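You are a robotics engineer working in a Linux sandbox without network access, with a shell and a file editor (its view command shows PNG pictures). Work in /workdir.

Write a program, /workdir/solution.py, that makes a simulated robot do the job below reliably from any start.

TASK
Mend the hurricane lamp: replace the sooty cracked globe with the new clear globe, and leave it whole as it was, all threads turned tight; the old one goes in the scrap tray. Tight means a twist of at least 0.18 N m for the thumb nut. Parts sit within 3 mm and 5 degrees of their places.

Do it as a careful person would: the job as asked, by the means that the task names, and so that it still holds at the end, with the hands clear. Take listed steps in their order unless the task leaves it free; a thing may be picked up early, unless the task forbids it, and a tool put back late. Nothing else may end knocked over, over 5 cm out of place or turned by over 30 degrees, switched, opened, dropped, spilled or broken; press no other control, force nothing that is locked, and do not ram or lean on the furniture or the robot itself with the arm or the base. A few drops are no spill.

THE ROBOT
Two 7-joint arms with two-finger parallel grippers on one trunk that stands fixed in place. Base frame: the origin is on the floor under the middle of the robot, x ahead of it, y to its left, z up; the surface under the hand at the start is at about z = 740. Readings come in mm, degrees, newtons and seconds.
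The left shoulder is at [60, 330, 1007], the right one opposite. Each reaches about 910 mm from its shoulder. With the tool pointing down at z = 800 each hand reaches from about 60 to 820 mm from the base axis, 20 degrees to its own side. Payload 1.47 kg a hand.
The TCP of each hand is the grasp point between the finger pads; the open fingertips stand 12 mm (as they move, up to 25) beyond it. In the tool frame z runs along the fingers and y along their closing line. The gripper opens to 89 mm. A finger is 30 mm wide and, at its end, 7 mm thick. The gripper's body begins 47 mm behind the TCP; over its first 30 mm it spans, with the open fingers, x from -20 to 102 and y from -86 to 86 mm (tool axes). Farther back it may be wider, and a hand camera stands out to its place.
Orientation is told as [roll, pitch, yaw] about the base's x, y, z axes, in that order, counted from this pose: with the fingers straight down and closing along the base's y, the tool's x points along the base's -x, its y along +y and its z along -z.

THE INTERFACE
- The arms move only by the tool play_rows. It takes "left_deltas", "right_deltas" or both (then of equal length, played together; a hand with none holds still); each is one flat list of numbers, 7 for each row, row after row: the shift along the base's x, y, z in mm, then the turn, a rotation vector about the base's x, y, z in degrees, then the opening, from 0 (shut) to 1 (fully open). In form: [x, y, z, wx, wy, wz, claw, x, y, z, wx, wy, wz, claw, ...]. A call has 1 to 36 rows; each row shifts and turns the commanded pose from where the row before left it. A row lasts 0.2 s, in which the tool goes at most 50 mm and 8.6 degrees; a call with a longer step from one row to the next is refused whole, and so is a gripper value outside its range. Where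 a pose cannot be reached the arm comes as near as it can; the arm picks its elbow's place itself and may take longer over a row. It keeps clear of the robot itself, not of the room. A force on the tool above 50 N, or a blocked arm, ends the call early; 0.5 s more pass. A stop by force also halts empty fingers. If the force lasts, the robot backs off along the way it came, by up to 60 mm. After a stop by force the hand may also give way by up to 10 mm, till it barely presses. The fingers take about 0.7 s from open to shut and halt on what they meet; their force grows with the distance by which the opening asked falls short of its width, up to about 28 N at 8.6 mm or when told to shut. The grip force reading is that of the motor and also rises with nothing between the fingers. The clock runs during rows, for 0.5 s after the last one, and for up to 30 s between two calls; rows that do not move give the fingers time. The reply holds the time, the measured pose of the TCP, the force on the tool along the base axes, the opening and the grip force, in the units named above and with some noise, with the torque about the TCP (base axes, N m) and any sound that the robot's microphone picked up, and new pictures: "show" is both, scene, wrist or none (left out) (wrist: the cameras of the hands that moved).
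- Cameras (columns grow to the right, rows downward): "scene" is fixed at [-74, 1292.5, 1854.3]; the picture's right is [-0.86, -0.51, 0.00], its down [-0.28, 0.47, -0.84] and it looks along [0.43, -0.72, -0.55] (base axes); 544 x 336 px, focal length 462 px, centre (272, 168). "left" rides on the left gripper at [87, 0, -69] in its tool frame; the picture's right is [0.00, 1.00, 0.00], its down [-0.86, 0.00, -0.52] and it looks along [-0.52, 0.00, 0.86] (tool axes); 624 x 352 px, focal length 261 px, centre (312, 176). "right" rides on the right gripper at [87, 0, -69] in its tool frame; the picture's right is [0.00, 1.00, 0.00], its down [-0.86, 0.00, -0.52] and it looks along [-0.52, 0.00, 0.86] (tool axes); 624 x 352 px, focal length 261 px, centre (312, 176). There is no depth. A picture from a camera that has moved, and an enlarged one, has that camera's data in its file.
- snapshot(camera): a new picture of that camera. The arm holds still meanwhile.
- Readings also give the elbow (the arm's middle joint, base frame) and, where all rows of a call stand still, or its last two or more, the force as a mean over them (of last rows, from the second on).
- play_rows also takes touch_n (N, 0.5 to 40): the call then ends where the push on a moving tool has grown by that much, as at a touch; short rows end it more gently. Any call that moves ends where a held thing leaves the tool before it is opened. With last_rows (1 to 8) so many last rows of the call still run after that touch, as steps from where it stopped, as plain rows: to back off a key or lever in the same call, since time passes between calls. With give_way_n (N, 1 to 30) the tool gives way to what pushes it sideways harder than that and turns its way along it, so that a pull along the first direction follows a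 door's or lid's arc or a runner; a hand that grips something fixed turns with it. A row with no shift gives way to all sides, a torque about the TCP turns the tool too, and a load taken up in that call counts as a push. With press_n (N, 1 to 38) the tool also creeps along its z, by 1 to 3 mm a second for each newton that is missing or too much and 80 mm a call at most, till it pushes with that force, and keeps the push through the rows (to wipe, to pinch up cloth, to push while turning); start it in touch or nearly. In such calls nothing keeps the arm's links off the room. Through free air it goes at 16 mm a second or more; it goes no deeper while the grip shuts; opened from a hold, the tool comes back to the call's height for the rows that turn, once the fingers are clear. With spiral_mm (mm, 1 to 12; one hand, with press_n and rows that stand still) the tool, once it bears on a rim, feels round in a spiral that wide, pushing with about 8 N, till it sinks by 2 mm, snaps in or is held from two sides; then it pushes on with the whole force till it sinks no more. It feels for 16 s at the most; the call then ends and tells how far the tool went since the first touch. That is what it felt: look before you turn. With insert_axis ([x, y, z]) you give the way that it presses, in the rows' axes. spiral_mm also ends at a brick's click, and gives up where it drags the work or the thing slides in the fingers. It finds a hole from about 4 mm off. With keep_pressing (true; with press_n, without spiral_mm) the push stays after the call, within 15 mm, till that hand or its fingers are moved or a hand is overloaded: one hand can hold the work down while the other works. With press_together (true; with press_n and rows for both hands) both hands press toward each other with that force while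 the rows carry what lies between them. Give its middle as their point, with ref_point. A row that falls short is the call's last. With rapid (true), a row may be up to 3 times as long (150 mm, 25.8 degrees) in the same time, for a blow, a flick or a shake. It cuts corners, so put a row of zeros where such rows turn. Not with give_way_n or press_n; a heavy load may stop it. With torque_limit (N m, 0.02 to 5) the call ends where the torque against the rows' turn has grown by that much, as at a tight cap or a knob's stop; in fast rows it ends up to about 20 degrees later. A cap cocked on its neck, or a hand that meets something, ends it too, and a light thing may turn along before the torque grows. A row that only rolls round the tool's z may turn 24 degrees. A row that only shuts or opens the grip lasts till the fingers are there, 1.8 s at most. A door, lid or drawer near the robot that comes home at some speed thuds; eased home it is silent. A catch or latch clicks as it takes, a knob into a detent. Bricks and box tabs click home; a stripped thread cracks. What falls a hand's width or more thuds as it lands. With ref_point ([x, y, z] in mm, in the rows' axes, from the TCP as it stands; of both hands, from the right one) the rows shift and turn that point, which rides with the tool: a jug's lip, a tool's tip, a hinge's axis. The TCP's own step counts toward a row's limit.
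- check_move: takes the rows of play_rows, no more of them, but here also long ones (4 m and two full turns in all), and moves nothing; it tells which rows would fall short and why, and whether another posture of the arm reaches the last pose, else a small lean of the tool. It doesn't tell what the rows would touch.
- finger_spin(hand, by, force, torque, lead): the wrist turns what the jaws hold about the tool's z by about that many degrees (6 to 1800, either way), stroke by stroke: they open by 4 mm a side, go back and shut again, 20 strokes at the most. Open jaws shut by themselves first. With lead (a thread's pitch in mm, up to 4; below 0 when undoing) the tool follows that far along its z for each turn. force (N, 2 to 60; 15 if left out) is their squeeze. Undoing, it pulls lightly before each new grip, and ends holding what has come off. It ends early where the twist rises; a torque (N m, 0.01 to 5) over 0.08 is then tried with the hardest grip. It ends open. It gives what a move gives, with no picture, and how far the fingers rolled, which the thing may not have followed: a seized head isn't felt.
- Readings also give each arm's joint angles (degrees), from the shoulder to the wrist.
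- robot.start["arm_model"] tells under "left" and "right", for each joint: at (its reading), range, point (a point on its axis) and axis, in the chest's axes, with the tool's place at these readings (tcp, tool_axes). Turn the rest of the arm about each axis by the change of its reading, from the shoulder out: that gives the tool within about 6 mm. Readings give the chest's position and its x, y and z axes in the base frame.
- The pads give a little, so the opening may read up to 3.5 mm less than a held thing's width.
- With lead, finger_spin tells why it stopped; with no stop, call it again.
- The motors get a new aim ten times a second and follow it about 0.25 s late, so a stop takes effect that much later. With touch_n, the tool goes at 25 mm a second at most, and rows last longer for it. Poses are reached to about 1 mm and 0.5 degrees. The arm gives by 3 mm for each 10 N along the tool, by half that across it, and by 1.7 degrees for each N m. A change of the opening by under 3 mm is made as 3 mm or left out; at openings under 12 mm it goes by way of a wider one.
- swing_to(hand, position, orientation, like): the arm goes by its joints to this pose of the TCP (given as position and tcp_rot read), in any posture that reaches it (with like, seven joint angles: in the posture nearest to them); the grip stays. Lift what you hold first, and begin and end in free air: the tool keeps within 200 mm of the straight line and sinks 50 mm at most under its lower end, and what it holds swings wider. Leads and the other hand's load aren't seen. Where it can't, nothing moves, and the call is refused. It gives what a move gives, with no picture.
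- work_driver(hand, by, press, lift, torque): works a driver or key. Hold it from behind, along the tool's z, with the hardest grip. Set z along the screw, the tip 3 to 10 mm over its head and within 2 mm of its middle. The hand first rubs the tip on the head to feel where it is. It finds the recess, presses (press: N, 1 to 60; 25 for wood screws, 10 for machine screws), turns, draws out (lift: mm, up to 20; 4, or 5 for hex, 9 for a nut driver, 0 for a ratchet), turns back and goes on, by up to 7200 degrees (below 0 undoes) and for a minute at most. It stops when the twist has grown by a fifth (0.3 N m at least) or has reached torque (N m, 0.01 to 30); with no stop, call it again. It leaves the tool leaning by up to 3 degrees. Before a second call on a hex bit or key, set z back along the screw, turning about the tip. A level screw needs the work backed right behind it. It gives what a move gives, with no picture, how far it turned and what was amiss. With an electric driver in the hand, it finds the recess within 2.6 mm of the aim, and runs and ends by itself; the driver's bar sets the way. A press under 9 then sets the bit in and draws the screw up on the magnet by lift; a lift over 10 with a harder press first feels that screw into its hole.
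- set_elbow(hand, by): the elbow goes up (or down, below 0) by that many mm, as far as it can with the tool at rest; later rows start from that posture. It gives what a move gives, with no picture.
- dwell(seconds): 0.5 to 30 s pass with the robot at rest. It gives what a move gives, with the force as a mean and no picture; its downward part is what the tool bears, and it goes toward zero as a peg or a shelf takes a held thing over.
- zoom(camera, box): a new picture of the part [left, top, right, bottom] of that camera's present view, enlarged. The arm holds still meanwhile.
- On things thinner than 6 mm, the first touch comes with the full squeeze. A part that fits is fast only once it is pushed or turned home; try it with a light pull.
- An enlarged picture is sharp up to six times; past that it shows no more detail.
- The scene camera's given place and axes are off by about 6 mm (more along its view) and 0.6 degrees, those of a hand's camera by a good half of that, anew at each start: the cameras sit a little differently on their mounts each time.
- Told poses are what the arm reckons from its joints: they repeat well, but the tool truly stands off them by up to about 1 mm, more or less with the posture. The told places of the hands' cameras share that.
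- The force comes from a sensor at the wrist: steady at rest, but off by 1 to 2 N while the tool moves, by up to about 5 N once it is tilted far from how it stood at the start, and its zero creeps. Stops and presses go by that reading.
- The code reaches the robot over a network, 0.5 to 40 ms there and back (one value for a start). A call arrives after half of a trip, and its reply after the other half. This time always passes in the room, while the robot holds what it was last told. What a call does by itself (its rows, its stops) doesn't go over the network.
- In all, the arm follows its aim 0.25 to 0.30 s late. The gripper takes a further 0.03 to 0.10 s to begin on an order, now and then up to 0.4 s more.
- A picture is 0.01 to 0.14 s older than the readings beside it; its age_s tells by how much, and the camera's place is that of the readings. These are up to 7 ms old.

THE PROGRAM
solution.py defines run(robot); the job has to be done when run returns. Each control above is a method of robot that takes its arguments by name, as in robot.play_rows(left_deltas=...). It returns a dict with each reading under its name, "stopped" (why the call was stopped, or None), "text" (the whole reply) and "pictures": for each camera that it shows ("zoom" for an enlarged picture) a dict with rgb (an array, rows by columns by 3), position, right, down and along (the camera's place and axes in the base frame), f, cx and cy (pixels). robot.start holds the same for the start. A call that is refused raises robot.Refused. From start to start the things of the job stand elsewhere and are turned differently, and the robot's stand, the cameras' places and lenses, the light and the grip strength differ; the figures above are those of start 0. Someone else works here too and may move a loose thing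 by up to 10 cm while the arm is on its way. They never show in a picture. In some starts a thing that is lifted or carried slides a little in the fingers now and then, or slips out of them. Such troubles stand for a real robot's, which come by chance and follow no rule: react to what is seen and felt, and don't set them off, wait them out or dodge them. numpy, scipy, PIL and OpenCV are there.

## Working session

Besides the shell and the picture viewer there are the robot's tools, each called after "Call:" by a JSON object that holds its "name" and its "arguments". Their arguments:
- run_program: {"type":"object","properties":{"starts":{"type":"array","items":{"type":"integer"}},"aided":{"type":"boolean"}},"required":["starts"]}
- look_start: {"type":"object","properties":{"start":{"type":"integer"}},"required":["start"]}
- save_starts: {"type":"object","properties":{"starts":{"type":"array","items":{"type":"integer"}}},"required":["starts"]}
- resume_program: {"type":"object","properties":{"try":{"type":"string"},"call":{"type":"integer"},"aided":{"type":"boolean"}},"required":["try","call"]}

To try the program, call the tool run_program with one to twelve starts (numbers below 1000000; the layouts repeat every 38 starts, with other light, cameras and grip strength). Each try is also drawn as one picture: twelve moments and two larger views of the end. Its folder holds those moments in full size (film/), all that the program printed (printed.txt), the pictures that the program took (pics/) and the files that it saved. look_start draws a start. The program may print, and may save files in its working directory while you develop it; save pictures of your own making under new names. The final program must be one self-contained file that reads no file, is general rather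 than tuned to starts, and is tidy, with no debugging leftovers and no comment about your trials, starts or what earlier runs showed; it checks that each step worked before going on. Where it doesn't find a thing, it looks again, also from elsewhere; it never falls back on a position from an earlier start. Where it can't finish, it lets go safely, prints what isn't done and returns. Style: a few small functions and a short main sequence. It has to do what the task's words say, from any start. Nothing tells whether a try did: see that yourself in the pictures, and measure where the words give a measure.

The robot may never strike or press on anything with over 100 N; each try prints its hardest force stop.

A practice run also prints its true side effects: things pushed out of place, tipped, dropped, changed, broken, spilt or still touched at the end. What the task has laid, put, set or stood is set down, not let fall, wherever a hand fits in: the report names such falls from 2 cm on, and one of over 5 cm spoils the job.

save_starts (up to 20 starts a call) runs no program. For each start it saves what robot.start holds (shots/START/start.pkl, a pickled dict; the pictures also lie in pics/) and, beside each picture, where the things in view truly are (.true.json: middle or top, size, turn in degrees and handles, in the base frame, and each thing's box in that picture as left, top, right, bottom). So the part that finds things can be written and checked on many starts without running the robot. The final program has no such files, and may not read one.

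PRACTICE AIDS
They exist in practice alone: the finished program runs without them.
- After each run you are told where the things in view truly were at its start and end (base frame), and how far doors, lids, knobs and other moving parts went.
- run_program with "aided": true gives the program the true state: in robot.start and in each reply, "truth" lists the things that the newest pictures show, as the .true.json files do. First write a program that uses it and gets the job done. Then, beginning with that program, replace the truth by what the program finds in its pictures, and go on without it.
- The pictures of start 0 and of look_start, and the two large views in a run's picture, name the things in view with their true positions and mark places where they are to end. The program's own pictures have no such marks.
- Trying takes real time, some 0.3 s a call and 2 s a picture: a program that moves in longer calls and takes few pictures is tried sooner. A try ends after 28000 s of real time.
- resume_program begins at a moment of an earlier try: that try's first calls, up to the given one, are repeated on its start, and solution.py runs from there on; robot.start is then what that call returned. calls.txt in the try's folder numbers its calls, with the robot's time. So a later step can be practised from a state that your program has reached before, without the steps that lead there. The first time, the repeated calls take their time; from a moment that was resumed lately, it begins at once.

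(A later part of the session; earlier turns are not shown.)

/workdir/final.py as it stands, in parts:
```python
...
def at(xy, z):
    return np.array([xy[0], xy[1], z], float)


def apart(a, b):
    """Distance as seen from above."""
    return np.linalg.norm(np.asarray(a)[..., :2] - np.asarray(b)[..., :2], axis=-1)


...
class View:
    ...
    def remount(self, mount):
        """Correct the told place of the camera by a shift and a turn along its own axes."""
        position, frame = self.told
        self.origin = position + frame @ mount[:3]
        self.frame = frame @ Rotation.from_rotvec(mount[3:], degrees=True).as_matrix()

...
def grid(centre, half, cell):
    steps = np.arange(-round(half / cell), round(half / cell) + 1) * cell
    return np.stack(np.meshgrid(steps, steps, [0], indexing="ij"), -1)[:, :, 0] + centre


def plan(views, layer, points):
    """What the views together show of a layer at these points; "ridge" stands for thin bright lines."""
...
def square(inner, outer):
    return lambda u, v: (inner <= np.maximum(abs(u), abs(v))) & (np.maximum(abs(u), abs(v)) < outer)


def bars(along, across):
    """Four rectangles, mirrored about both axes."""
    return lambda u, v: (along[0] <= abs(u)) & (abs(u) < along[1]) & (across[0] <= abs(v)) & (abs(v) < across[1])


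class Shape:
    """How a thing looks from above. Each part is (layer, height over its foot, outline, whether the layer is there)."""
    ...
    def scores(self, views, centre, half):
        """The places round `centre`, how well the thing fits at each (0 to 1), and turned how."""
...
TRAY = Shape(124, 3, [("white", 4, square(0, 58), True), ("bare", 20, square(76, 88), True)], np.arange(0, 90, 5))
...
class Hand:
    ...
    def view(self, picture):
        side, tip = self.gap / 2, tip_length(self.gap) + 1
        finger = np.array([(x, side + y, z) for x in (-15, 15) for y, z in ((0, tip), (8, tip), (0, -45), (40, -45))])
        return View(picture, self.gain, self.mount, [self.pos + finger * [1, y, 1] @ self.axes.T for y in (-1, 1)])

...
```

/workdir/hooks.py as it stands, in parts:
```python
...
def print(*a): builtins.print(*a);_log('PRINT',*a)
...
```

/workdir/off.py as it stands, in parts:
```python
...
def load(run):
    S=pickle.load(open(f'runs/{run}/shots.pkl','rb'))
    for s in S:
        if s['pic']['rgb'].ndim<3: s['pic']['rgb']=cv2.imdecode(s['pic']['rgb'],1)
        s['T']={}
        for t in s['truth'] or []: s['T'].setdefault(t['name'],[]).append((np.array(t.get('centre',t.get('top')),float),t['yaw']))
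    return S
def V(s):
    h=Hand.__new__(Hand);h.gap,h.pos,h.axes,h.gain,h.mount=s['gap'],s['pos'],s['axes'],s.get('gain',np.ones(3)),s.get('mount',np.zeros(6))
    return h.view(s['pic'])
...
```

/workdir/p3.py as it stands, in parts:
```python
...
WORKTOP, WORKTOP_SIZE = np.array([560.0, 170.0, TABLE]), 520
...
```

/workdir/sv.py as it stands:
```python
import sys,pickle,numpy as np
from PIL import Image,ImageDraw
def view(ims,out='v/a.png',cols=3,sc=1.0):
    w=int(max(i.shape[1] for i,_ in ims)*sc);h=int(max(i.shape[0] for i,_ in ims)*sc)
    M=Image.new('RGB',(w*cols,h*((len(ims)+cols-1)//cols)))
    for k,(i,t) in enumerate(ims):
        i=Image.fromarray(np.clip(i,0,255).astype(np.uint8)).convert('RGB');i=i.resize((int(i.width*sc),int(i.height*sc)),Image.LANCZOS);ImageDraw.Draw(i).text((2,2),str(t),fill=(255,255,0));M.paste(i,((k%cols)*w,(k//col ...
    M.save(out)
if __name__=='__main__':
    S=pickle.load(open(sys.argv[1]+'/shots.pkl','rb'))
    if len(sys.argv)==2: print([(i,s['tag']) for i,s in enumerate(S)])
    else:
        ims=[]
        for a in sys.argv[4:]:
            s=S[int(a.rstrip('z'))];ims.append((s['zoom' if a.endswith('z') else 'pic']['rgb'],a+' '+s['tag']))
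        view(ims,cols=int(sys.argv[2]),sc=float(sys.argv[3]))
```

View /workdir/runs/026_start41/film.png

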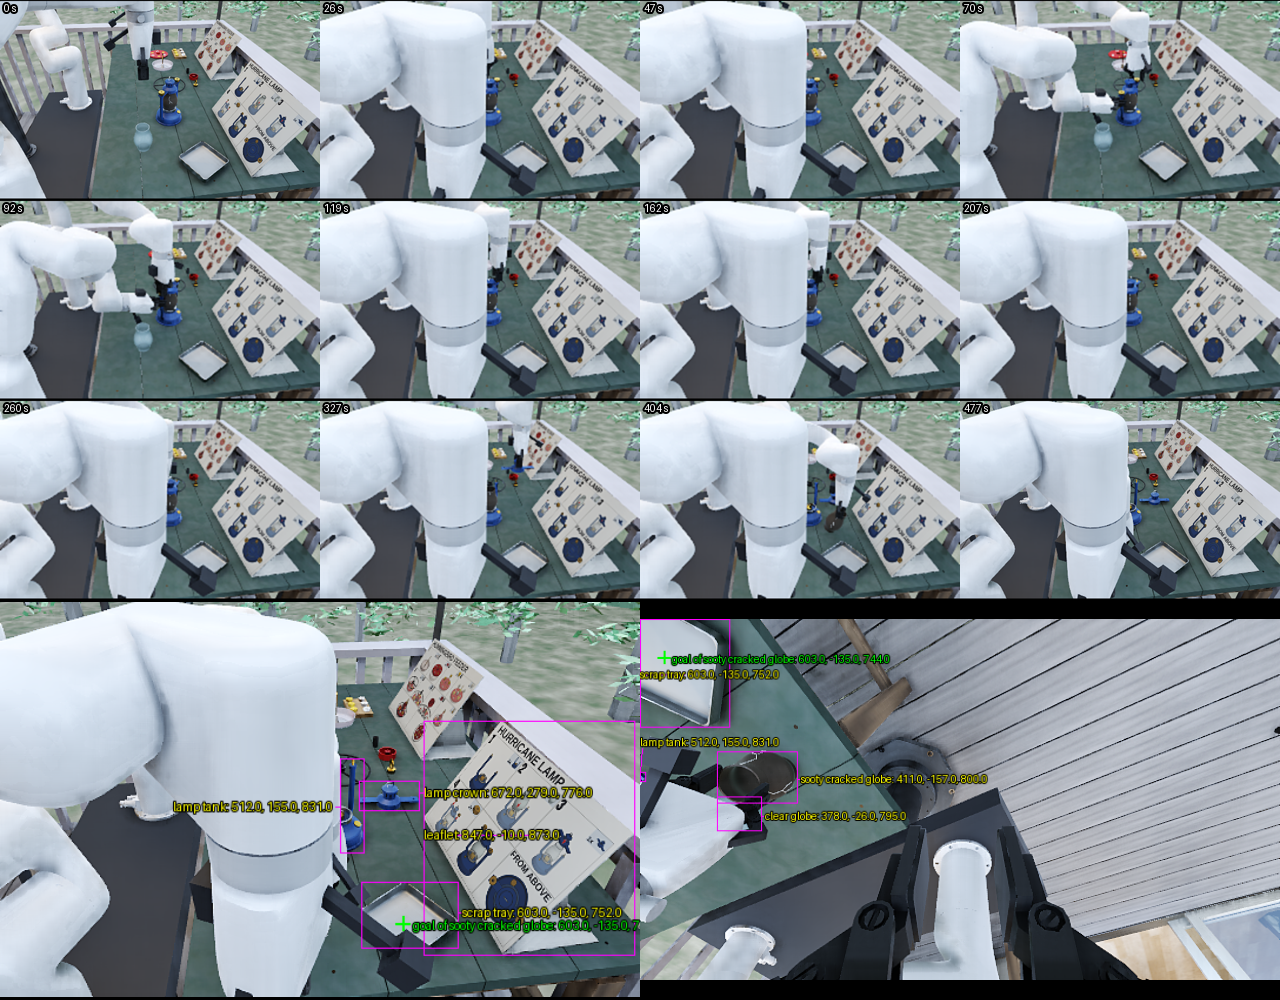

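```bash
cd /workdir; cat off.py; for s in 57 67; do echo == $s; grep -n -E 'PRINT|STOP|! |plan_carry|free_spot|lower' runs/026_start$s/log.txt | cut -c1-260| head -16; done; grep -n -B3 -A3 'search' runs/026_start41/log.txt | cut -c1-200 | head -30
```

```text
import pickle,glob,sys,time
exec(open('p0.py').read()+open('p1.py').read()+open('p2.py').read()+open('p3.py').read())
from sv import view
def load(run):
    S=pickle.load(open(f'runs/{run}/shots.pkl','rb'))
    for s in S:
        if s['pic']['rgb'].ndim<3: s['pic']['rgb']=cv2.imdecode(s['pic']['rgb'],1)
        s['T']={}
        for t in s['truth'] or []: s['T'].setdefault(t['name'],[]).append((np.array(t.get('centre',t.get('top')),float),t['yaw']))
    return S
def V(s):
    h=Hand.__new__(Hand);h.gap,h.pos,h.axes,h.gain,h.mount=s['gap'],s['pos'],s['axes'],s.get('gain',np.ones(3)),s.get('mount',np.zeros(6))
    return h.view(s['pic'])
if __name__=='__main__':
    ims=[]
    for a in sys.argv[3:]:
        if 'start' in a: S=load(a);r=a
        else: ims.append((S[int(a)]['pic']['rgb'],r[4:]+' '+a+' '+S[int(a)]['tag']))
    view(ims,cols=int(sys.argv[1]),sc=float(sys.argv[2]))
== 57
122: 193.9    free_spot L thumb nut -> ([460.0, 100.0, 740.0],[-69.9, 0.0, 0.0])
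124: 206.9     lower L [460.09, 100.03, 767.5] -> -1.6 pos [459.9, 99.0, 765.9] F [0.1, 0.0, 0.4] tw 0.01 gap 23.9 J [12, 20, 18, 130, -11, 31, -31]
163: 292.8    free_spot L thumb nut -> ([560.0, 180.0, 740.0],[-16.7, 0.0, 0.0])
165: 305.4     lower L [559.97, 180.06, 767.5] -> -1.6 pos [559.9, 179.8, 765.9] F [0.2, 0.0, 0.3] tw 0.01 gap 23.9 J [17, 27, 0, 116, 0, 36, 0]
179: 322.4    free_spot L crown -> ([420.0, -30.0, 740.0],[-45.0, 0.0, 0.0])
181: 332.6     lower L [420.3, -30.07, 789.2] -> -0.3 pos [420.4, -30.8, 788.9] F [0.1, 0.1, 0.4] tw 0 gap 43.7 J [38, 23, 7, 119, -5, 38, 4]
183: 334.9   plan_carry (L,R) old globe [653.0, 671.0, 744.0] -> (L,[10.54, 0.0, 0.0],[29.9, 0.0, 0.0])
194: 362.0   ! play call 226 left the left hand fell short to [668.17, 713.23, 871.9] [29.9, 0.0, 0.0] pos [663.8, 709.4, 886.7] F [-2.3, -2.6, 9.6] gap 52.4 J [-29, 69, -14, 23, 13, 88, -5]
195: 362.0  PRINT scrap old globe: the left hand fell short
198: 363.5    free_spot L old globe -> ([680.0, 190.0, 740.0],[-12.72, 0.0, 0.0])
200: 374.8     lower L [680.28, 190.06, 855.9] -> 0.799 pos [679.6, 190.0, 856.7] F [-0.1, 0.2, 0.2] tw 0 gap 52.4 J [17, 38, -6, 81, 4, 60, -2]
218: 395.9   plan_carry (L,R) old globe [671.0, -205.0, 744.0] -> (R,[40.4, 24.0, 0.0],[11.56, 24.0, 0.0])
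219: 395.9   plan_carry (L) old globe [672.5, 191.25, 740.0] -> (L,[-12.76, 0.0, 0.0],[-12.76, 0.0, 0.0])
228: 436.5  PRINT scrap old globe: the old globe is not where it was
247: 459.0   plan_carry (L,R) old globe [671.0, -205.0, 744.0] -> (R,[40.34, 24.0, 0.0],[11.56, 24.0, 0.0])
248: 459.0   plan_carry (L) old globe [673.75, 191.25, 740.0] -> (L,[-12.74, 0.0, 0.0],[-12.74, 0.0, 0.0])
== 67
122: 196.4    free_spot L thumb nut -> ([440.0, 220.0, 740.0],[13.86, 0.0, 0.0])
124: 208.0     lower L [440.12, 219.93, 767.5] -> -0.8 pos [440.0, 219.1, 766.7] F [0.0, -0.2, 0.6] tw 0 gap 24.5 J [13, 10, 3, 144, -1, 26, 31]
163: 298.1    free_spot L thumb nut -> ([440.0, 100.0, 740.0],[-41.18, 0.0, 0.0])
165: 310.9     lower L [439.9, 99.96, 767.5] -> -1.2 pos [440.1, 99.9, 766.3] F [0.4, 0.0, 0.8] tw 0 gap 23.4 J [34, 16, -3, 134, 2, 30, -11]
179: 328.2    free_spot L crown -> ([520.0, 350.0, 740.0],[2.49, 0.0, 0.0])
181: 338.4     lower L [519.32, 349.73, 788.7] -> 11.3 pos [519.8, 349.2, 800.0] F [0.3, -0.1, 1.0] tw 0 gap 43.8 J [19, 15, -21, 130, 9, 36, -6]
182: 338.4  PRINT remove crown: the crown does not come to rest where it should
185: 339.7    free_spot L crown -> ([680.0, 370.0, 740.0],[3.69, 0.0, 0.0])
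187: 347.1     lower L [679.33, 369.72, 788.7] -> 11.3 pos [680.4, 369.5, 800.0] F [0.3, -0.2, 0.8] tw -0.02 gap 43.8 J [10, 41, -17, 88, 14, 53, -8]
188: 347.1  PRINT remove crown: the crown does not come to rest where it should
191: 348.5    free_spot L crown -> ([400.0, 420.0, 740.0],[14.83, 0.0, 0.0])
193: 356.8     lower L [399.39, 419.59, 788.7] -> 11.6 pos [400.3, 418.9, 800.3] F [0.3, -0.1, 0.7] tw 0 gap 43.8 J [12, -4, -27, 153, -3, 31, 3]
194: 356.8  PRINT remove crown: the crown does not come to rest where it should
197: 358.2    free_spot L crown -> ([330.0, 560.0, 740.0],[40.43, 0.0, 0.0])
199: 365.3     lower L [329.63, 559.37, 788.7] -> 11.3 pos [329.8, 559.7, 800.0] F [0.3, -0.3, 0.8] tw -0.01 gap 43.8 J [-3, -4, -38, 152, -5, 30, 4]
200: 365.3  PRINT remove crown: the crown does not come to rest where it should
42-  35.9   fit_circle gold [473.71, 105.15, 925.0] 12.6 -> ([473.54, 104.56, 925.0],13.1)
43-  35.9   place_lamp [513.07, 156.15] 50.4 -> None
44-  35.9  > take_stock 
45:  35.9   > search scrap tray
46:  35.9   > search new globe
47-  35.9  > loosen_nuts 
48-  35.9   > measure_lamp 
49-  42.2    PIC 11 call 29 snapshot tank[513,157,831,-129] clear[378,-26,795,63] crown[513,157,934,-129] nut[556,210,918,-129] nut[469,105,918,-129] sooty[513,157,851,-129] tray[603,-135,752,-148]
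```

```bash
cd /workdir; python off.py 2 1 026_start41 0 1 2 3 2>&1 | tail -3
```

```text
(no output)
```

View /workdir/v/a.png

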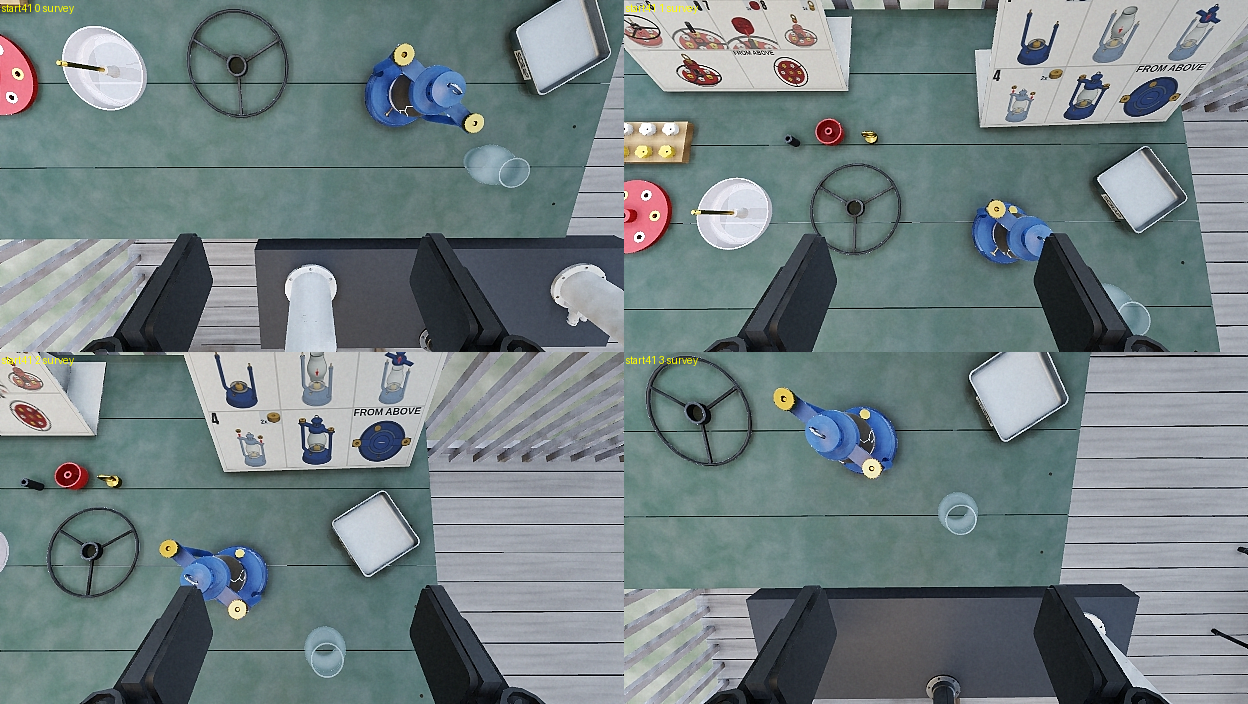

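```bash
cd /workdir; for s in 44 64; do echo == $s; grep -n -A22 '> fit_crown' runs/026_start$s/log.txt | cut -c1-250| grep -E 'PIC.*snap|lower|settle|grasp|PRINT|fit_circle light' | head -16; done
```

```text
== 44
239- 432.2    PIC 35 call 286 snapshot tank[638,110,831,-134] clear[638,112,851,-89] crown[420,339,776,-178] nut[490,171,747,-171] nut[582,259,747,-73] sooty[732,-86,799,-150] tray[711,-94,752,-77]
247- 437.5    PIC 37 call 291 snapshot tank[638,110,831,-134] clear[638,112,851,-89] crown[420,339,776,-178] nut[490,171,747,-171] nut[582,259,747,-73] sooty[732,-86,799,-150]
250- 437.5    fit_circle light [488.25, 343.14, 753.0] 3.9 -> ([487.78, 342.0, 753.0],3.6)
251- 437.5    fit_circle light [352.43, 336.02, 753.0] 3.9 -> ([351.6, 337.35, 753.0],3.52)
254- 443.4    grasp L crown -> None pos [420.1, 339.9, 789.2] F [-0.6, -0.1, 0.1] tw -0.01 gap 43.5 J [-21, 0, 20, 152, 0, 28, 0]
255- 454.2   settle L [637.64, 111.9, 969.2] -> None pos [636.8, 112.5, 969.6] F [-0.4, -0.4, -0.9] tw -0.01 gap 43.5 J [1, 32, 28, 76, -15, 76, 76]
256- 458.7   lower L [637.14, 112.2, 947.2] -> 16.5 pos [637.0, 112.3, 963.7] F [-0.3, -0.1, 0.5] tw -0.01 gap 43.5 J [1, 32, 28, 77, -15, 75, 76]
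257- 458.7  PRINT fit crown: the crown does not go down over the studs
281- 507.9    PIC 43 call 331 snapshot tank[638,110,831,-134] clear[638,112,851,-89] crown[420,340,776,-178] nut[490,171,747,-171] nut[582,259,747,-73] sooty[732,-86,799,-150] tray[711,-94,752,-77]
289- 513.5    PIC 45 call 336 snapshot tank[638,110,831,-134] clear[638,112,851,-89] crown[420,340,776,-178] nut[490,171,747,-171] nut[582,259,747,-73] sooty[732,-86,799,-150]
292- 513.5    fit_circle light [487.91, 343.56, 753.0] 3.9 -> ([488.19, 342.8, 753.0],3.67)
293- 513.5    fit_circle light [352.09, 336.44, 753.0] 3.9 -> ([352.18, 339.07, 753.0],3.47)
296- 519.2    grasp L crown -> None pos [420.3, 340.7, 789.7] F [-0.5, -0.2, 0.3] tw 0 gap 43.5 J [-27, 0, 25, 151, 0, 29, -1]
297- 529.8   settle L [637.76, 110.71, 969.7] -> None pos [637.3, 110.5, 969.9] F [-0.3, -0.2, -0.5] tw -0.01 gap 43.5 J [-2, 33, 32, 76, -18, 76, 77]
298- 534.6   lower L [637.26, 110.61, 947.7] -> 0.802 pos [637.9, 110.1, 948.5] F [-0.3, -0.3, 0.8] tw -0.04 gap 43.5 J [-3, 34, 34, 78, -20, 73, 78]
300- 540.8    PIC 47 call 354 snapshot tank[638,110,831,-134] clear[638,112,851,-89] crown[638,110,934,-133] nut[490,171,747,-171] nut[582,259,747,-73] sooty[732,-86,799,-150] tray[711,-94,752,-77]
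== 64
233- 399.4    PIC 34 call 276 snapshot tank[588,300,831,-112] clear[588,301,851,77] crown[431,510,776,-154] nut[429,339,747,-78] nut[441,229,747,-109] sooty[738,-51,799,-178]
241- 404.6    PIC 36 call 281 snapshot tank[588,300,831,-112] clear[588,301,851,77] crown[431,510,776,-154] nut[429,339,747,-78] nut[441,229,747,-109] sooty[738,-51,799,-178]
244- 404.6    fit_circle light [489.33, 541.21, 753.0] 3.9 -> ([490.3, 540.28, 753.0],3.71)
245- 404.6    fit_circle light [368.15, 479.47, 753.0] 3.9 -> ([368.05, 480.44, 753.0],3.76)
248- 410.2    grasp L crown -> None pos [430.1, 510.4, 789.4] F [0.5, -0.2, 0.3] tw 0 gap 43.6 J [-12, 8, -14, 141, 4, 31, -2]
249- 420.1   settle L [586.64, 300.72, 969.4] -> None pos [586.5, 301.6, 970.4] F [0.2, 0.0, -0.5] tw 0 gap 43.6 J [1, 11, 2, 103, -1, 66, 72]
250- 424.7   lower L [586.81, 301.22, 947.4] -> 16.3 pos [587.0, 301.4, 963.7] F [0.0, 0.1, 0.4] tw -0.01 gap 43.6 J [1, 11, 2, 104, -1, 65, 72]
251- 424.7  PRINT fit crown: the crown does not go down over the studs
275- 474.9    PIC 42 call 321 snapshot tank[588,300,831,-112] clear[588,301,851,77] crown[522,80,776,152] nut[429,339,747,-78] nut[441,229,747,-109] sooty[738,-51,799,-178]
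283- 479.7    PIC 44 call 326 snapshot tank[588,300,831,-112] clear[588,301,851,77] crown[522,80,776,152] nut[429,339,747,-78] nut[441,229,747,-109] sooty[738,-51,799,-178] tray[749,-53,752,-93]
286- 479.7    fit_circle light [582.59, 49.13, 753.0] 3.9 -> ([580.84, 48.28, 753.0],3.67)
287- 479.7    fit_circle light [461.41, 110.87, 753.0] 3.9 -> ([461.27, 112.62, 753.0],3.71)
290- 485.4    grasp L crown -> None pos [521.1, 80.3, 788.7] F [0.4, 0.2, 0.3] tw -0.01 gap 43.6 J [5, 27, 25, 115, -17, 41, 12]
291- 496.1   settle L [586.51, 299.96, 968.7] -> None pos [586.9, 299.6, 968.2] F [0.3, 0.5, -0.5] tw 0 gap 43.6 J [-6, 11, 11, 103, -2, 66, 73]
292- 500.8   lower L [586.44, 299.68, 946.7] -> 0.6 pos [587.3, 299.0, 947.3] F [-0.4, -0.1, 0.7] tw 0 gap 43.6 J [-6, 12, 11, 105, -3, 63, 73]
294- 506.9    PIC 46 call 345 snapshot tank[588,300,831,-112] clear[588,301,851,77] crown[588,300,934,-112] nut[429,339,747,-78] nut[441,229,747,-109] sooty[738,-51,799,-178]
```

```bash
cd /workdir; for s in 74 45; do echo == $s; awk '/> start_nut/{f=1} f' runs/026_start$s/log.txt | cut -c1-250| grep -E 'start_nut|PIC.*snap|lower|grasp|PRINT|fit_circle light|holds|STOP|find NUT ' | sed -E 's/(clear|sooty|tray|crown)\[[^]]*\]//g; s/ J \[.*//' | grep -v -E 'survey' | head -50; done
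```

```text
== 74
 424.7  > start_nut thumb nut
 430.6    PIC 40 call 295 snapshot tank[610,225,831,-133]   nut[425,286,747,-81] nut[501,350,747,-108]  
 430.6    find NUT [450.22, 250.77, 740.0] 12 -> ([444.22, 260.77, 740.0],0,0.382)
 430.6    find NUT [444.22, 260.77, 740.0] 18 -> ([427.22, 265.77, 740.0],0,0.113)
 430.6  PRINT start nut: a thumb nut is not where it was
 444.4   PIC 42 call 307 snapshot tank[610,225,831,-133]   nut[401,321,747,-80] nut[501,350,747,-108] 
 445.8   PIC 43 call 309 snapshot tank[610,225,831,-133]   nut[401,321,747,-80] nut[501,350,747,-108] 
 448.6   PIC 44 call 311 snapshot tank[610,225,831,-133]   nut[401,321,747,-80] nut[501,350,747,-108] 
 450.0   PIC 45 call 313 snapshot tank[610,225,831,-133]   nut[401,321,747,-80] nut[501,350,747,-108] 
 450.0  > start_nut thumb nut
 465.7    PIC 46 call 318 snapshot tank[610,225,831,-133]   nut[401,321,747,-80] nut[501,350,747,-108] 
 465.7    find NUT [400.0, 320.0, 740.0] 12 -> ([401.0, 321.0, 740.0],0,0.99)
 465.7    find NUT [401.0, 321.0, 740.0] 18 -> ([400.0, 321.0, 740.0],0,0.99)
 470.2    grasp L thumb nut -> None pos [401.2, 321.0, 766.6] F [0.4, -0.2, 0.0] tw 0 gap 25.1
 478.8   PIC 48 call 327 snapshot tank[610,225,831,-133]   nut[658,272,953,66]T1 nut[501,350,747,-108]  
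 478.8   fit_circle light [656.28, 274.76, 922.0] 2 -> ([656.49, 274.66, 922.0],2.05)
 478.8   fit_circle light [657.59, 272.22, 960.0] 3.85 -> ([657.31, 271.75, 960.0],3.84)
 485.1   lower L [656.28, 275.2, 944.0] 2 -> -0.3 pos [656.6, 275.7, 943.7] F [0.5, 0.8, -0.1] tw 0 gap 24.7
 497.8   grasp L thumb nut -> None pos [657.4, 274.3, 942.1] F [2.4, 0.8, -0.2] tw 0.03 gap 25.1
 503.8   holds_fast L -> True
 505.9  > start_nut thumb nut
 515.2    PIC 50 call 352 snapshot tank[609,225,831,-134]   nut[656,274,923,-166] nut[501,350,747,-108] 
 515.2    find NUT [500.0, 349.0, 740.0] 12 -> ([500.0, 349.0, 740.0],0,0.99)
 515.2    find NUT [500.0, 349.0, 740.0] 18 -> ([500.0, 349.0, 740.0],0,0.99)
 520.6    grasp L thumb nut -> None pos [500.7, 349.5, 766.6] F [0.5, 0.0, 0.2] tw 0.01 gap 23.9
 528.6   PIC 52 call 361 snapshot tank[609,225,831,-134]   nut[656,274,923,-166] nut[563,175,951,22]  
 528.6   fit_circle light [561.95, 175.3, 922.0] 2 -> ([562.18, 175.11, 922.0],2.07)
 528.6   fit_circle light [563.36, 174.41, 958.7] 3.85 -> ([562.59, 174.31, 958.7],3.85)
 534.1   lower L [562.89, 175.49, 944.0] 2 -> 4.3 pos [563.2, 175.6, 948.3] F [0.5, -0.1, -0.9] tw 0.02 gap 23.9
 534.1  PRINT start nut: a thumb nut does not go onto its stud
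 548.1     lower L [449.93, 229.69, 766.6] -> 0.2 pos [450.3, 229.7, 766.8] F [0.7, -0.1, 0.0] tw 0.01 gap 23.9
 566.7   PIC 54 call 382 snapshot tank[609,225,831,-134]   nut[656,274,923,-166] nut[450,230,747,-174] 
 568.1   PIC 55 call 384 snapshot tank[609,225,831,-134]   nut[656,274,923,-166] nut[450,230,747,-174] 
 570.9   PIC 56 call 386 snapshot tank[609,225,831,-134]   nut[656,274,923,-166] nut[450,230,747,-174] 
 572.4   PIC 57 call 388 snapshot tank[609,225,831,-134]   nut[656,274,923,-166] nut[450,230,747,-174] 
 572.4  > start_nut thumb nut
 585.2    PIC 58 call 393 snapshot tank[609,225,831,-134]   nut[656,274,923,-166] nut[450,230,747,-174]  
 585.2    find NUT [449.0, 229.0, 740.0] 12 -> ([450.0, 229.0, 740.0],0,0.99)
 585.2    find NUT [450.0, 229.0, 740.0] 18 -> ([449.0, 229.0, 740.0],0,0.99)
 589.7    grasp L thumb nut -> None pos [449.5, 228.5, 767.3] F [0.4, -0.1, -0.4] tw 0.01 gap 23.6
 600.5   PIC 60 call 403 snapshot tank[609,225,831,-134]   nut[656,274,923,-166] nut[561,175,951,21]  
 600.5   fit_circle light [562.1, 174.97, 922.0] 2 -> ([562.23, 174.9, 922.0],2.06)
 600.5   fit_circle light [560.57, 175.51, 957.9] 3.85 -> ([560.96, 173.88, 957.9],3.87)
 605.1   lower L [561.87, 176.92, 944.0] 2 -> 0.8 pos [561.9, 176.5, 944.8] F [-0.7, -0.7, -0.2] tw 0 gap 23.6
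 617.8   grasp L thumb nut -> None pos [561.7, 175.2, 943.0] F [1.7, 0.8, -0.2] tw 0.01 gap 25.1
 623.9   holds_fast L -> True
 630.9    PIC 62 call 424 snapshot tank[608,223,831,-135]   nut[656,271,923,-167] nut[561,174,923,141]  
 630.9    find NUT [654.58, 272.08, 915.33] 18 -> ([655.58, 271.08, 915.33],0,0.99)
 630.9    find NUT [558.42, 175.92, 915.33] 18 -> ([560.42, 172.92, 915.33],0,0.99)
 648.3    grasp R lamp -> None pos [551.6, 169.8, 879.0] F [-0.7, -0.8, 0.9] tw -0.02 gap 14.1
== 45
 566.3  > start_nut thumb nut
 572.7    PIC 60 call 399 snapshot tank[395,125,831,-92]   nut[519,263,747,-67]T180 nut[260,20,747,-99]  
 572.7    find NUT [518.0, 265.0, 740.0] 12 -> ([521.0, 263.0, 740.0],0,0.927)
 572.7    find NUT [521.0, 263.0, 740.0] 18 -> ([521.0, 263.0, 740.0],0,0.946)
 577.2    grasp L thumb nut -> None pos [522.3, 262.5, 766.9] F [-0.4, 0.3, -0.2] tw 0.01 gap 24.9
 585.5   PIC 62 call 408 snapshot tank[395,125,831,-92]   nut[401,190,953,69]T179 nut[260,20,747,-99] 
 585.5   fit_circle light [397.38, 193.14, 922.0] 2 -> ([397.52, 192.91, 922.0],2.04)
 585.5   fit_circle light [398.32, 192.33, 959.8] 3.85 -> ([399.97, 190.92, 959.8],3.92)
 590.9   lower L [395.7, 194.99, 944.0] 2 -> -6 pos [396.0, 195.1, 938.0] F [0.0, -0.1, -0.1] tw 0.01 gap 24.9
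 605.0   grasp L thumb nut -> None pos [397.2, 193.2, 941.1] F [1.8, 1.5, 0.9] tw 0 gap 24.4
 610.2   holds_fast L -> False
 610.2  PRINT start nut: a thumb nut has not caught its thread
 622.7     lower L [339.94, -39.92, 767.0] -> 2.1 pos [340.0, -40.5, 769.1] F [0.0, 0.5, -0.4] tw 0.01 gap 23.5
 636.5   PIC 64 call 439 snapshot 
 637.8   PIC 65 call 441 snapshot 
 640.6   PIC 66 call 443 snapshot 
 642.1   PIC 67 call 445 snapshot 
 642.1  > start_nut thumb nut
 657.0    PIC 68 call 450 snapshot 
 657.0    find NUT [341.0, -39.0, 740.0] 12 -> ([344.0, -45.0, 740.0],0,0.943)
 657.0    find NUT [344.0, -45.0, 740.0] 18 -> ([344.0, -45.0, 740.0],0,0.959)
 661.4    grasp L thumb nut -> None pos [344.3, -46.8, 766.8] F [-0.1, 0.6, 0.0] tw 0.01 gap 23.5
 672.4   PIC 70 call 460 snapshot tank[388,123,831,-94]   nut[393,192,953,105]T180 nut[260,20,747,-99] 
 672.4   fit_circle light [391.65, 191.75, 922.0] 2 -> ([391.71, 191.43, 922.0],2.05)
 672.4   fit_circle light [391.16, 193.63, 959.4] 3.85 -> ([392.19, 192.47, 959.4],3.91)
 678.8   lower L [391.02, 193.02, 944.0] 2 -> -5.6 pos [390.9, 192.8, 938.4] F [-0.1, 0.8, -1.0] tw 0.01 gap 23.5
 689.9   grasp L thumb nut -> None pos [392.3, 191.1, 940.6] F [1.3, 1.5, 0.4] tw 0 gap 23.5
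 694.8   holds_fast L -> False
 694.8  PRINT start nut: a thumb nut has not caught its thread
 700.5     STOP call 478 stopped in row 16 (left hand): the held thing left the tool; the commanded pose is now the measured one ['heard: thud'] [465.9, 224.2, 958.8]
 700.5  PRINT start nut: the thumb nut slipped out of the fingers
 714.6   PIC 72 call 489 snapshot tank[381,122,831,-95]   nut[643,359,752,-141]T90 nut[260,20,747,-99] 
 716.0   PIC 73 call 491 snapshot tank[381,122,831,-95]   nut[643,359,752,-141]T90 nut[260,20,747,-99] 
 718.8   PIC 74 call 493 snapshot tank[381,122,831,-95]   nut[643,359,752,-141]T90 nut[260,20,747,-99] 
 720.1   PIC 75 call 495 snapshot tank[381,122,831,-95]   nut[643,359,752,-141]T90 nut[260,20,747,-99] 
 720.1   find NUT (_,_,_,_) [385.34, 194.29, 917.0] 6 -> ([390.34, 191.29, 917.0],0,0.0836)
 720.1  > start_nut thumb nut
 736.0    PIC 76 call 500 snapshot tank[381,122,831,-95]   nut[643,359,752,-141]T90 nut[260,20,747,-99] 
 736.0    find NUT [647.0, 361.0, 740.0] 12 -> ([640.0, 360.0, 740.0],0,0.467)
 736.0    find NUT [640.0, 360.0, 740.0] 18 -> ([640.0, 361.0, 740.0],0,0.474)
 736.0  PRINT start nut: a thumb nut is not where it was
 751.3   PIC 78 call 512 snapshot tank[381,122,831,-95]   nut[643,359,752,-141]T90 nut[260,20,747,-99] 
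 752.6   PIC 79 call 514 snapshot tank[381,122,831,-95]   nut[643,359,752,-141]T90 nut[260,20,747,-99] 
 755.4   PIC 80 call 516 snapshot tank[381,122,831,-95]   nut[643,359,752,-141]T90 nut[260,20,747,-99] 
 756.8   PIC 81 call 518 snapshot tank[381,122,831,-95]   nut[643,359,752,-141]T90 nut[260,20,747,-99] 
 756.8  > start_nut thumb nut
 772.1    PIC 82 call 523 snapshot tank[381,122,831,-95]   nut[643,359,752,-141]T90 nut[260,20,747,-99] 
 772.1    find NUT [646.0, 360.0, 740.0] 12 -> ([639.0, 361.0, 740.0],0,0.466)
 772.1    find NUT [639.0, 361.0, 740.0] 18 -> ([639.0, 361.0, 740.0],0,0.448)
 772.1  PRINT start nut: a thumb nut is not where it was
```

```bash
cd /workdir; for s in 47 75 42; do grep -n -B4 -m1 'a stud is not in sight' runs/026_start$s/log.txt | cut -c1-220; done; grep -n -B3 -m1 'slipped' runs/026_start45/log.txt | cut -c1-250;  grep -n -B4 -m1 'slipped' runs/026_start42/log.txt | cut -c1-250; grep -A8 -m1 'slipped out of the fingers$' runs/026_start42/log.txt | grep PIC | head -1 | cut -c1-250; sed -n '120,146p' runs/026_start55/log.txt | cut -c1-220 | tail -14
```

```text
202- 372.8    PIC 28 call 252 zoom 
203- 372.8    find POSTS [666.79, 346.3, 740.0] 12 -> ([663.79, 347.8, 740.0],0,0.993)
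204- 372.8    place_lamp [663.79, 347.8, 740.0] 0 -> None
205- 372.8    stud_tip [731.79, 347.8, 740.0] -> [734.82, 353.13, 922.0]
206: 372.8    ! stud_tip [595.79, 347.8, 740.0] a stud is not in sight
200- 382.9    PIC 28 call 247 zoom 
201- 382.9    find POSTS [675.15, 292.47, 740.0] 12 -> ([675.15, 292.47, 740.0],112.5,0.993)
202- 382.9    place_lamp [675.15, 292.47, 740.0] 112.5 -> None
203- 382.9    stud_tip [701.18, 229.65, 740.0] -> [701.46, 229.93, 922.0]
204: 382.9    ! stud_tip [649.13, 355.29, 740.0] a stud is not in sight
200- 354.3    PIC 27 call 240 snapshot tank[625,74,831,-155] clear[599,-137,795,95] crown[625,74,934,-155] nut[441,189,747,-56] nut[420,80,747,-148] sooty[627,73,851,-157] tray[696,-171,752,-12]
201- 354.3    PIC 28 call 241 zoom 
202- 354.3    find POSTS [579.5, 113.0, 740.0] 12 -> ([567.5, 113.0, 740.0],85.5,0.498)
203- 354.3    place_lamp [567.5, 113.0, 740.0] 85.5 -> None
204: 354.3    ! stud_tip [572.84, 180.79, 740.0] a stud is not in sight
151- 218.1    free_spot L thumb nut -> ([410.0, 300.0, 740.0],[-4.9, 0.0, 0.0])
152- 218.1    > set_down L [410.0, 300.0, 740.0] [-4.9, 0.0, 0.0]
153- 224.8     STOP call 164 stopped in row 7 (left hand): the held thing left the tool; the commanded pose is now the measured one ['heard: thud'] [409.3, 299.5, 852.1]
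154: 224.8     ! play call 164 left the thumb nut slipped out of the fingers to [409.9, 299.96, 779.5] [-4.9, 0.0, 0.0] pos [409.3, 299.5, 852.1] F [0.3, 0.7, 0.4] gap 0.0 J [-5, -12, 10, 151, 4, 42, -2]
159- 285.4   grasp L thumb nut -> None pos [562.6, 48.8, 942.8] F [0.4, -0.1, 0.2] tw 0.02 gap 24.5 J [3, 24, 32, 93, -14, 67, -150]
160- 288.8   roll L 320 0.589 -> True pos [563.0, 48.7, 943.0] F [0.4, -1.4, 0.4] tw 0 gap 24.1 J [39, 22, -12, 93, 5, 65, 157]
161- 290.3   holds_fast L -> False
162- 291.7   STOP call 198 stopped in row 4 (left hand): the held thing left the tool; the commanded pose is now the measured one [] [562.7, 48.8, 959.3]
163: 291.7   ! play call 198 left the thumb nut slipped out of the fingers to [562.62, 48.8, 959.3] [130.77, 0.0, 0.0] pos [562.7, 48.8, 959.3] F [1.0, 0.1, 0.2] gap 0.0 J [39, 21, -12, 91, 5, 68, 157]
 305.6   PIC 21 call 209 snapshot tank[584,113,831,-108] clear[536,-64,795,174] crown[584,113,934,-107] nut[441,189,747,-56] nut[563,48,924,64] sooty[584,113,851,-107]
 133.4    PIC 31 call 95 snapshot tank[703,209,831,-132] clear[492,81,795,-61] crown[703,209,934,-132] nut[749,259,918,-132] nut[658,158,918,-132] sooty[703,209,851,-132]
 133.4    PIC 32 call 96 zoom 
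 133.4    find NUTS [703.01, 206.81, 740.0] 12 -> ([703.01, 206.81, 740.0],48.0,0.988)
 133.4    place_lamp [703.01, 206.81, 740.0] 48.0 -> None
 133.4    find NUT [748.52, 257.34, 911.0] 18 -> ([749.52, 256.34, 911.0],0,0.985)
 133.4    fit_circle gold [749.52, 256.34, 925.0] 12.6 -> ([748.91, 257.61, 925.0],12.9)
 133.4    find NUT [657.51, 156.28, 911.0] 18 -> ([658.51, 157.28, 911.0],0,0.989)
 133.4    fit_circle gold [658.51, 157.28, 925.0] 12.6 -> ([657.35, 157.17, 925.0],13.0)
 133.4    place_lamp [703.13, 207.39, 925.0] 47.6 -> None
 133.4   > hold_lamp (thumb nut,thumb nut)
 149.0    creep R [652.68, 149.35, 829.23] -> None pos [652.7, 150.0, 829.5] F [0.1, -0.8, 0.1] tw 0 gap 32.1 J [44, 49, -11, 85, 128, 30, 46]
 149.9    grasp R lamp -> None pos [652.2, 148.7, 829.6] F [-0.9, -2.2, -0.1] tw -0.02 gap 14.1 J [44, 49, -11, 86, 128, 30, 46]
 149.9   > pinpoint L thumb nut [-6.0, 0.0, 0.0]
 151.3  PRINT loosen nuts: there is no free way
```

```bash
cd /workdir; python off.py 3 0.7 026_start47 28 026_start75 28 026_start45 61 63 76 026_start74 59 2>&1 | tail -3
```

```text
(no output)
```

View /workdir/v/a.png

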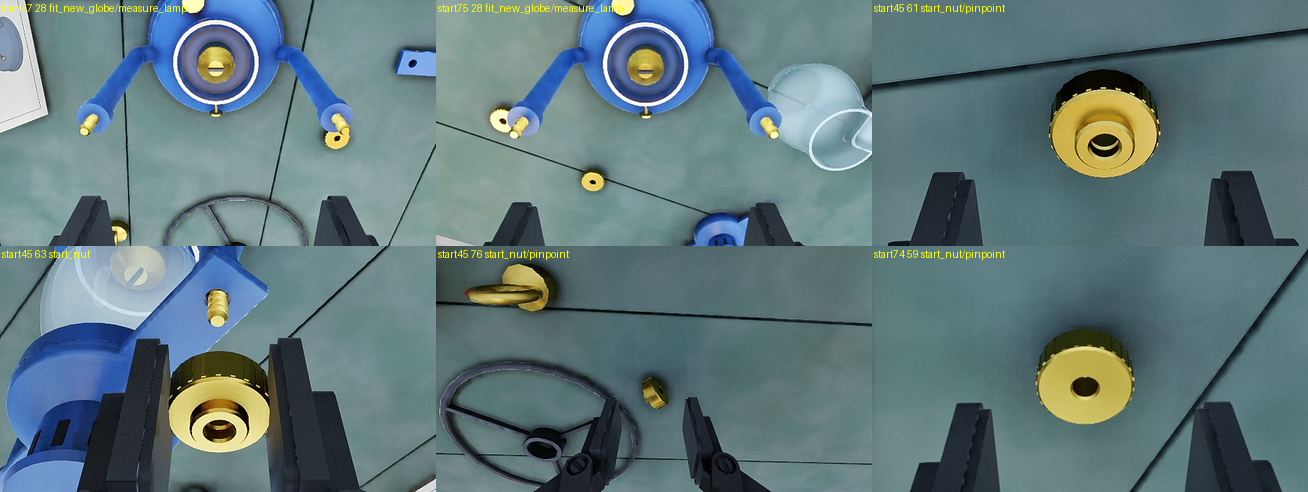

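```bash
cd /workdir; cat > t.py <<'E'
from off import *
import os
def surveys(run):
    S=load(run);o=[];i=0
    while i<len(S):
        if S[i]['tag'].endswith('survey') and i+3<len(S):
            g=S[i:i+4];m=S[-1].get('mount',np.zeros(6))
            vs=[V(s) for s in g]
            for v in vs: v.remount(m)
            T={}
            for s in g: T.update(s['T'])
            o.append((i,vs,T));i+=4
        else: i+=1
    return o
if __name__=='__main__':
  corner=bars((44,60),(44,60))
  cands={'old':TRAY,
   'a':Shape(124,3,TRAY.parts+[("white",4,corner,True)],np.arange(0,90,5)),
   'b':Shape(124,3,[("white",4,square(0,58),True),("white",4,corner,True),("bare",20,square(76,88),True),("soot",20,square(64,72),True)],np.arange(0,90,5)),
   'c':Shape(124,3,[("white",4,square(0,58),True),("white",4,corner,True),("white",20,square(76,88),False),("soot",20,square(64,72),True)],np.arange(0,90,5))}
  for r in sorted(glob.glob('runs/026_*')):
    sv=surveys(os.path.basename(r))
    for i,vs,T in sv[:1]+sv[-1:]:
        if 'scrap tray' not in T: continue
        c=T['scrap tray'][0][0];line=''
        for k,sh in cands.items():
            p,s,y=sh.scores(vs,WORKTOP,WORKTOP_SIZE);near=apart(p,c)<60
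            b=np.unravel_index((s*near).argmax(),s.shape)
            line+=' %s %.2f/%.2f e%.0f'%(k,s[near].max(),s[~near].max(),apart(p[b],c))
        print(r[9:],i,line)
E
python t.py
```

```text
start41 0  old 0.64/0.65 e4 a 0.59/0.39 e4 b 0.10/0.05 e2 c 0.15/0.20 e2
start41 0  old 0.64/0.65 e4 a 0.59/0.39 e4 b 0.10/0.05 e2 c 0.15/0.20 e2
start42 0  old 0.58/0.56 e12 a 0.42/0.28 e4 b 0.02/0.02 e7 c 0.04/0.17 e7
start42 29  old 0.58/0.59 e12 a 0.37/0.29 e1 b 0.02/0.03 e7 c 0.05/0.19 e7
start44 0  old 0.69/0.59 e5 a 0.64/0.33 e7 b 0.09/0.03 e7 c 0.13/0.21 e7
start44 39  old 0.39/0.60 e10 a 0.28/0.30 e7 b 0.08/0.03 e8 c 0.14/0.22 e8
start45 0  old 0.60/0.59 e28 a 0.53/0.32 e14 b 0.06/0.05 e8 c 0.11/0.22 e8
start45 78  old 0.33/0.58 e25 a 0.27/0.33 e14 b 0.05/0.07 e8 c 0.10/0.23 e8
start47 0  old 0.57/0.35 e16 a 0.52/0.27 e6 b 0.11/0.03 e4 c 0.23/0.21 e4
start47 47  old 0.32/0.34 e12 a 0.22/0.25 e6 b 0.05/0.02 e4 c 0.10/0.21 e6
start55 0  old 0.77/0.38 e2 a 0.66/0.20 e4 b 0.05/0.03 e2 c 0.06/0.21 e2
start55 51  old 0.81/0.39 e1 a 0.74/0.22 e4 b 0.05/0.03 e2 c 0.06/0.20 e2
start57 0  old 0.57/0.90 e23 a 0.45/0.65 e11 b 0.07/0.03 e11 c 0.11/0.21 e9
start57 47  old 0.67/0.47 e23 a 0.51/0.33 e11 b 0.08/0.03 e11 c 0.12/0.21 e11
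start64 0  old 0.63/0.36 e12 a 0.54/0.27 e9 b 0.17/0.03 e6 c 0.30/0.21 e6
start64 38  old 0.37/0.35 e10 a 0.28/0.29 e6 b 0.09/0.03 e6 c 0.15/0.21 e3
start67 0  old 0.76/0.37 e3 a 0.70/0.31 e3 b 0.20/0.04 e3 c 0.25/0.22 e3
start67 0  old 0.76/0.37 e3 a 0.70/0.31 e3 b 0.20/0.04 e3 c 0.25/0.22 e3
start72 0  old 0.78/0.39 e5 a 0.74/0.28 e4 b 0.12/0.03 e5 c 0.16/0.22 e5
start72 0  old 0.78/0.39 e5 a 0.74/0.28 e4 b 0.12/0.03 e5 c 0.16/0.22 e5
start74 0  old 0.70/0.35 e7 a 0.66/0.27 e5 b 0.14/0.03 e4 c 0.20/0.17 e4
start74 54  old 0.39/0.34 e7 a 0.32/0.25 e5 b 0.09/0.03 e4 c 0.14/0.23 e4
start75 0  old 0.70/0.37 e7 a 0.65/0.23 e4 b 0.17/0.03 e4 c 0.23/0.22 e4
start75 47  old 0.43/0.36 e6 a 0.36/0.28 e4 b 0.12/0.04 e4 c 0.15/0.22 e2
```

```bash
cd /workdir; cat > t2.py <<'E'
from t import *
ims=[]
for r,k in [('026_start57',0),('026_start42',0),('026_start45',-1),('026_start55',0),('026_start44',-1),('026_start72',0)]:
    i,vs,T=surveys(r)[k];c=T['scrap tray'][0][0]
    p,s,y=TRAY.scores(vs,WORKTOP,WORKTOP_SIZE);s=s*(apart(p,c)>100);d=p[np.unravel_index(s.argmax(),s.shape)]
    for cc,z in((c,744),(c,765),(d,744)):
        g=plan(vs,'light',grid(at(cc,z),110,1))
        ims.append((np.dstack([g.clip(0,255).astype(np.uint8)]*3),r[9:]+' '+str(z)))
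view(ims,cols=6,sc=0.95)
E
python t2.py
```

```text
(no output)
```

View /workdir/v/a.png

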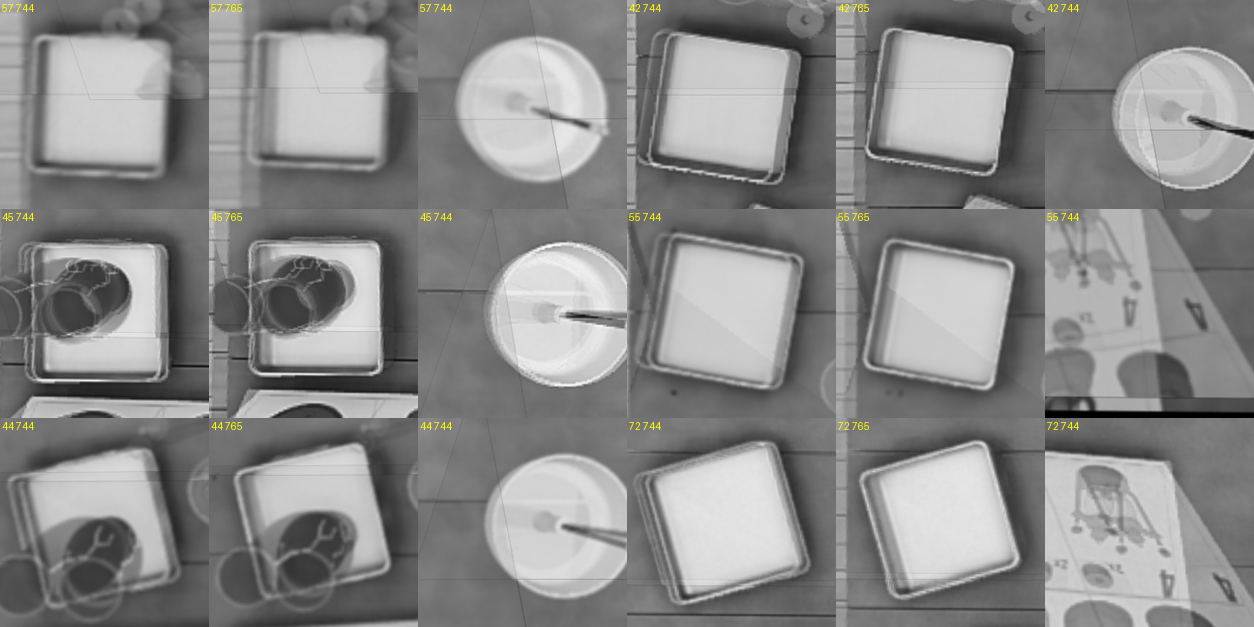

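```bash
cd /workdir; cat > t2.py <<'E'
from t import *
import time
Y=np.arange(0,90,3)
cands={
 'd':Shape(100,2,[("white",4,square(0,58),True),("ridge",25,square(66,70),True)],Y),
 'e':Shape(100,2,[("white",4,square(0,58),True),("ridge",25,square(66,70),True),("ridge",25,square(71,75),False)],Y),
 'f':Shape(110,2,[("white",4,square(0,58),True),("ridge",25,square(66,70),True),("white",25,square(71,78),False)],Y),
 'g':Shape(110,2,[("white",4,square(0,58),True),("ridge",25,bars((48,70),(48,70)),True),("ridge",25,square(66,70),True),("white",25,square(71,78),False)],Y)}
for r in sorted(glob.glob('runs/026_*')):
    sv=surveys(os.path.basename(r))
    for i,vs,T in sv[:1]+sv[1:][-1:]:
        if 'scrap tray' not in T: continue
        c=T['scrap tray'][0][0];line=''
        for k,sh in cands.items():
            t=time.time();p,s,y=sh.scores(vs,WORKTOP,WORKTOP_SIZE);near=apart(p,c)<60
            b=np.unravel_index((s*near).argmax(),s.shape)
            line+=' %s %.2f/%.2f e%.0f'%(k,s[near].max(),s[~near].max(),apart(p[b],c))
        print(r[9:],i,line,'%.1fs'%(time.time()-t))
E
python t2.py
```

```text
start41 0  d 0.77/0.55 e3 e 0.71/0.42 e3 f 0.74/0.37 e3 g 0.36/0.17 e3 2.9s
start42 0  d 0.77/0.43 e3 e 0.72/0.30 e3 f 0.75/0.22 e3 g 0.36/0.11 e3 2.9s
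start42 29  d 0.74/0.60 e4 e 0.65/0.39 e4 f 0.61/0.24 e4 g 0.28/0.12 e4 2.9s
start44 0  d 0.88/0.51 e2 e 0.75/0.40 e2 f 0.84/0.26 e2 g 0.45/0.11 e2 2.8s
start44 39  d 0.52/0.47 e2 e 0.42/0.36 e2 f 0.51/0.25 e2 g 0.28/0.11 e2 2.7s
start45 0  d 0.74/0.58 e4 e 0.69/0.40 e4 f 0.71/0.33 e4 g 0.33/0.15 e4 2.8s
start45 78  d 0.37/0.55 e2 e 0.32/0.39 e4 f 0.35/0.34 e4 g 0.16/0.15 e4 2.8s
start47 0  d 0.85/0.46 e2 e 0.82/0.34 e2 f 0.85/0.28 e2 g 0.44/0.13 e2 2.8s
start47 47  d 0.43/0.47 e2 e 0.41/0.38 e2 f 0.42/0.27 e2 g 0.22/0.12 e2 2.9s
start55 0  d 0.76/0.40 e3 e 0.68/0.30 e3 f 0.74/0.24 e3 g 0.38/0.11 e1 2.7s
start55 51  d 0.72/0.48 e3 e 0.64/0.36 e1 f 0.70/0.26 e1 g 0.35/0.11 e1 2.7s
start57 0  d 0.76/0.47 e6 e 0.58/0.32 e4 f 0.63/0.36 e6 g 0.35/0.13 e6 2.7s
start57 47  d 0.84/0.52 e6 e 0.67/0.36 e6 f 0.73/0.28 e6 g 0.40/0.13 e6 2.7s
start64 0  d 0.82/0.60 e1 e 0.77/0.43 e1 f 0.80/0.26 e1 g 0.38/0.14 e1 2.6s
start64 38  d 0.40/0.51 e1 e 0.35/0.36 e1 f 0.38/0.25 e1 g 0.18/0.12 e1 2.7s
start67 0  d 0.79/0.52 e2 e 0.68/0.39 e2 f 0.74/0.25 e2 g 0.38/0.12 e2 2.8s
start72 0  d 0.68/0.54 e2 e 0.61/0.38 e2 f 0.66/0.24 e2 g 0.33/0.12 e2 2.8s
start74 0  d 0.85/0.52 e2 e 0.75/0.39 e2 f 0.83/0.25 e2 g 0.44/0.11 e2 2.6s
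start74 54  d 0.49/0.51 e2 e 0.43/0.40 e2 f 0.48/0.25 e2 g 0.26/0.12 e0 2.6s
start75 0  d 0.79/0.53 e1 e 0.70/0.38 e1 f 0.77/0.39 e1 g 0.40/0.23 e2 2.8s
start75 47  d 0.42/0.59 e2 e 0.37/0.42 e2 f 0.41/0.42 e2 g 0.21/0.24 e2 2.6s
```

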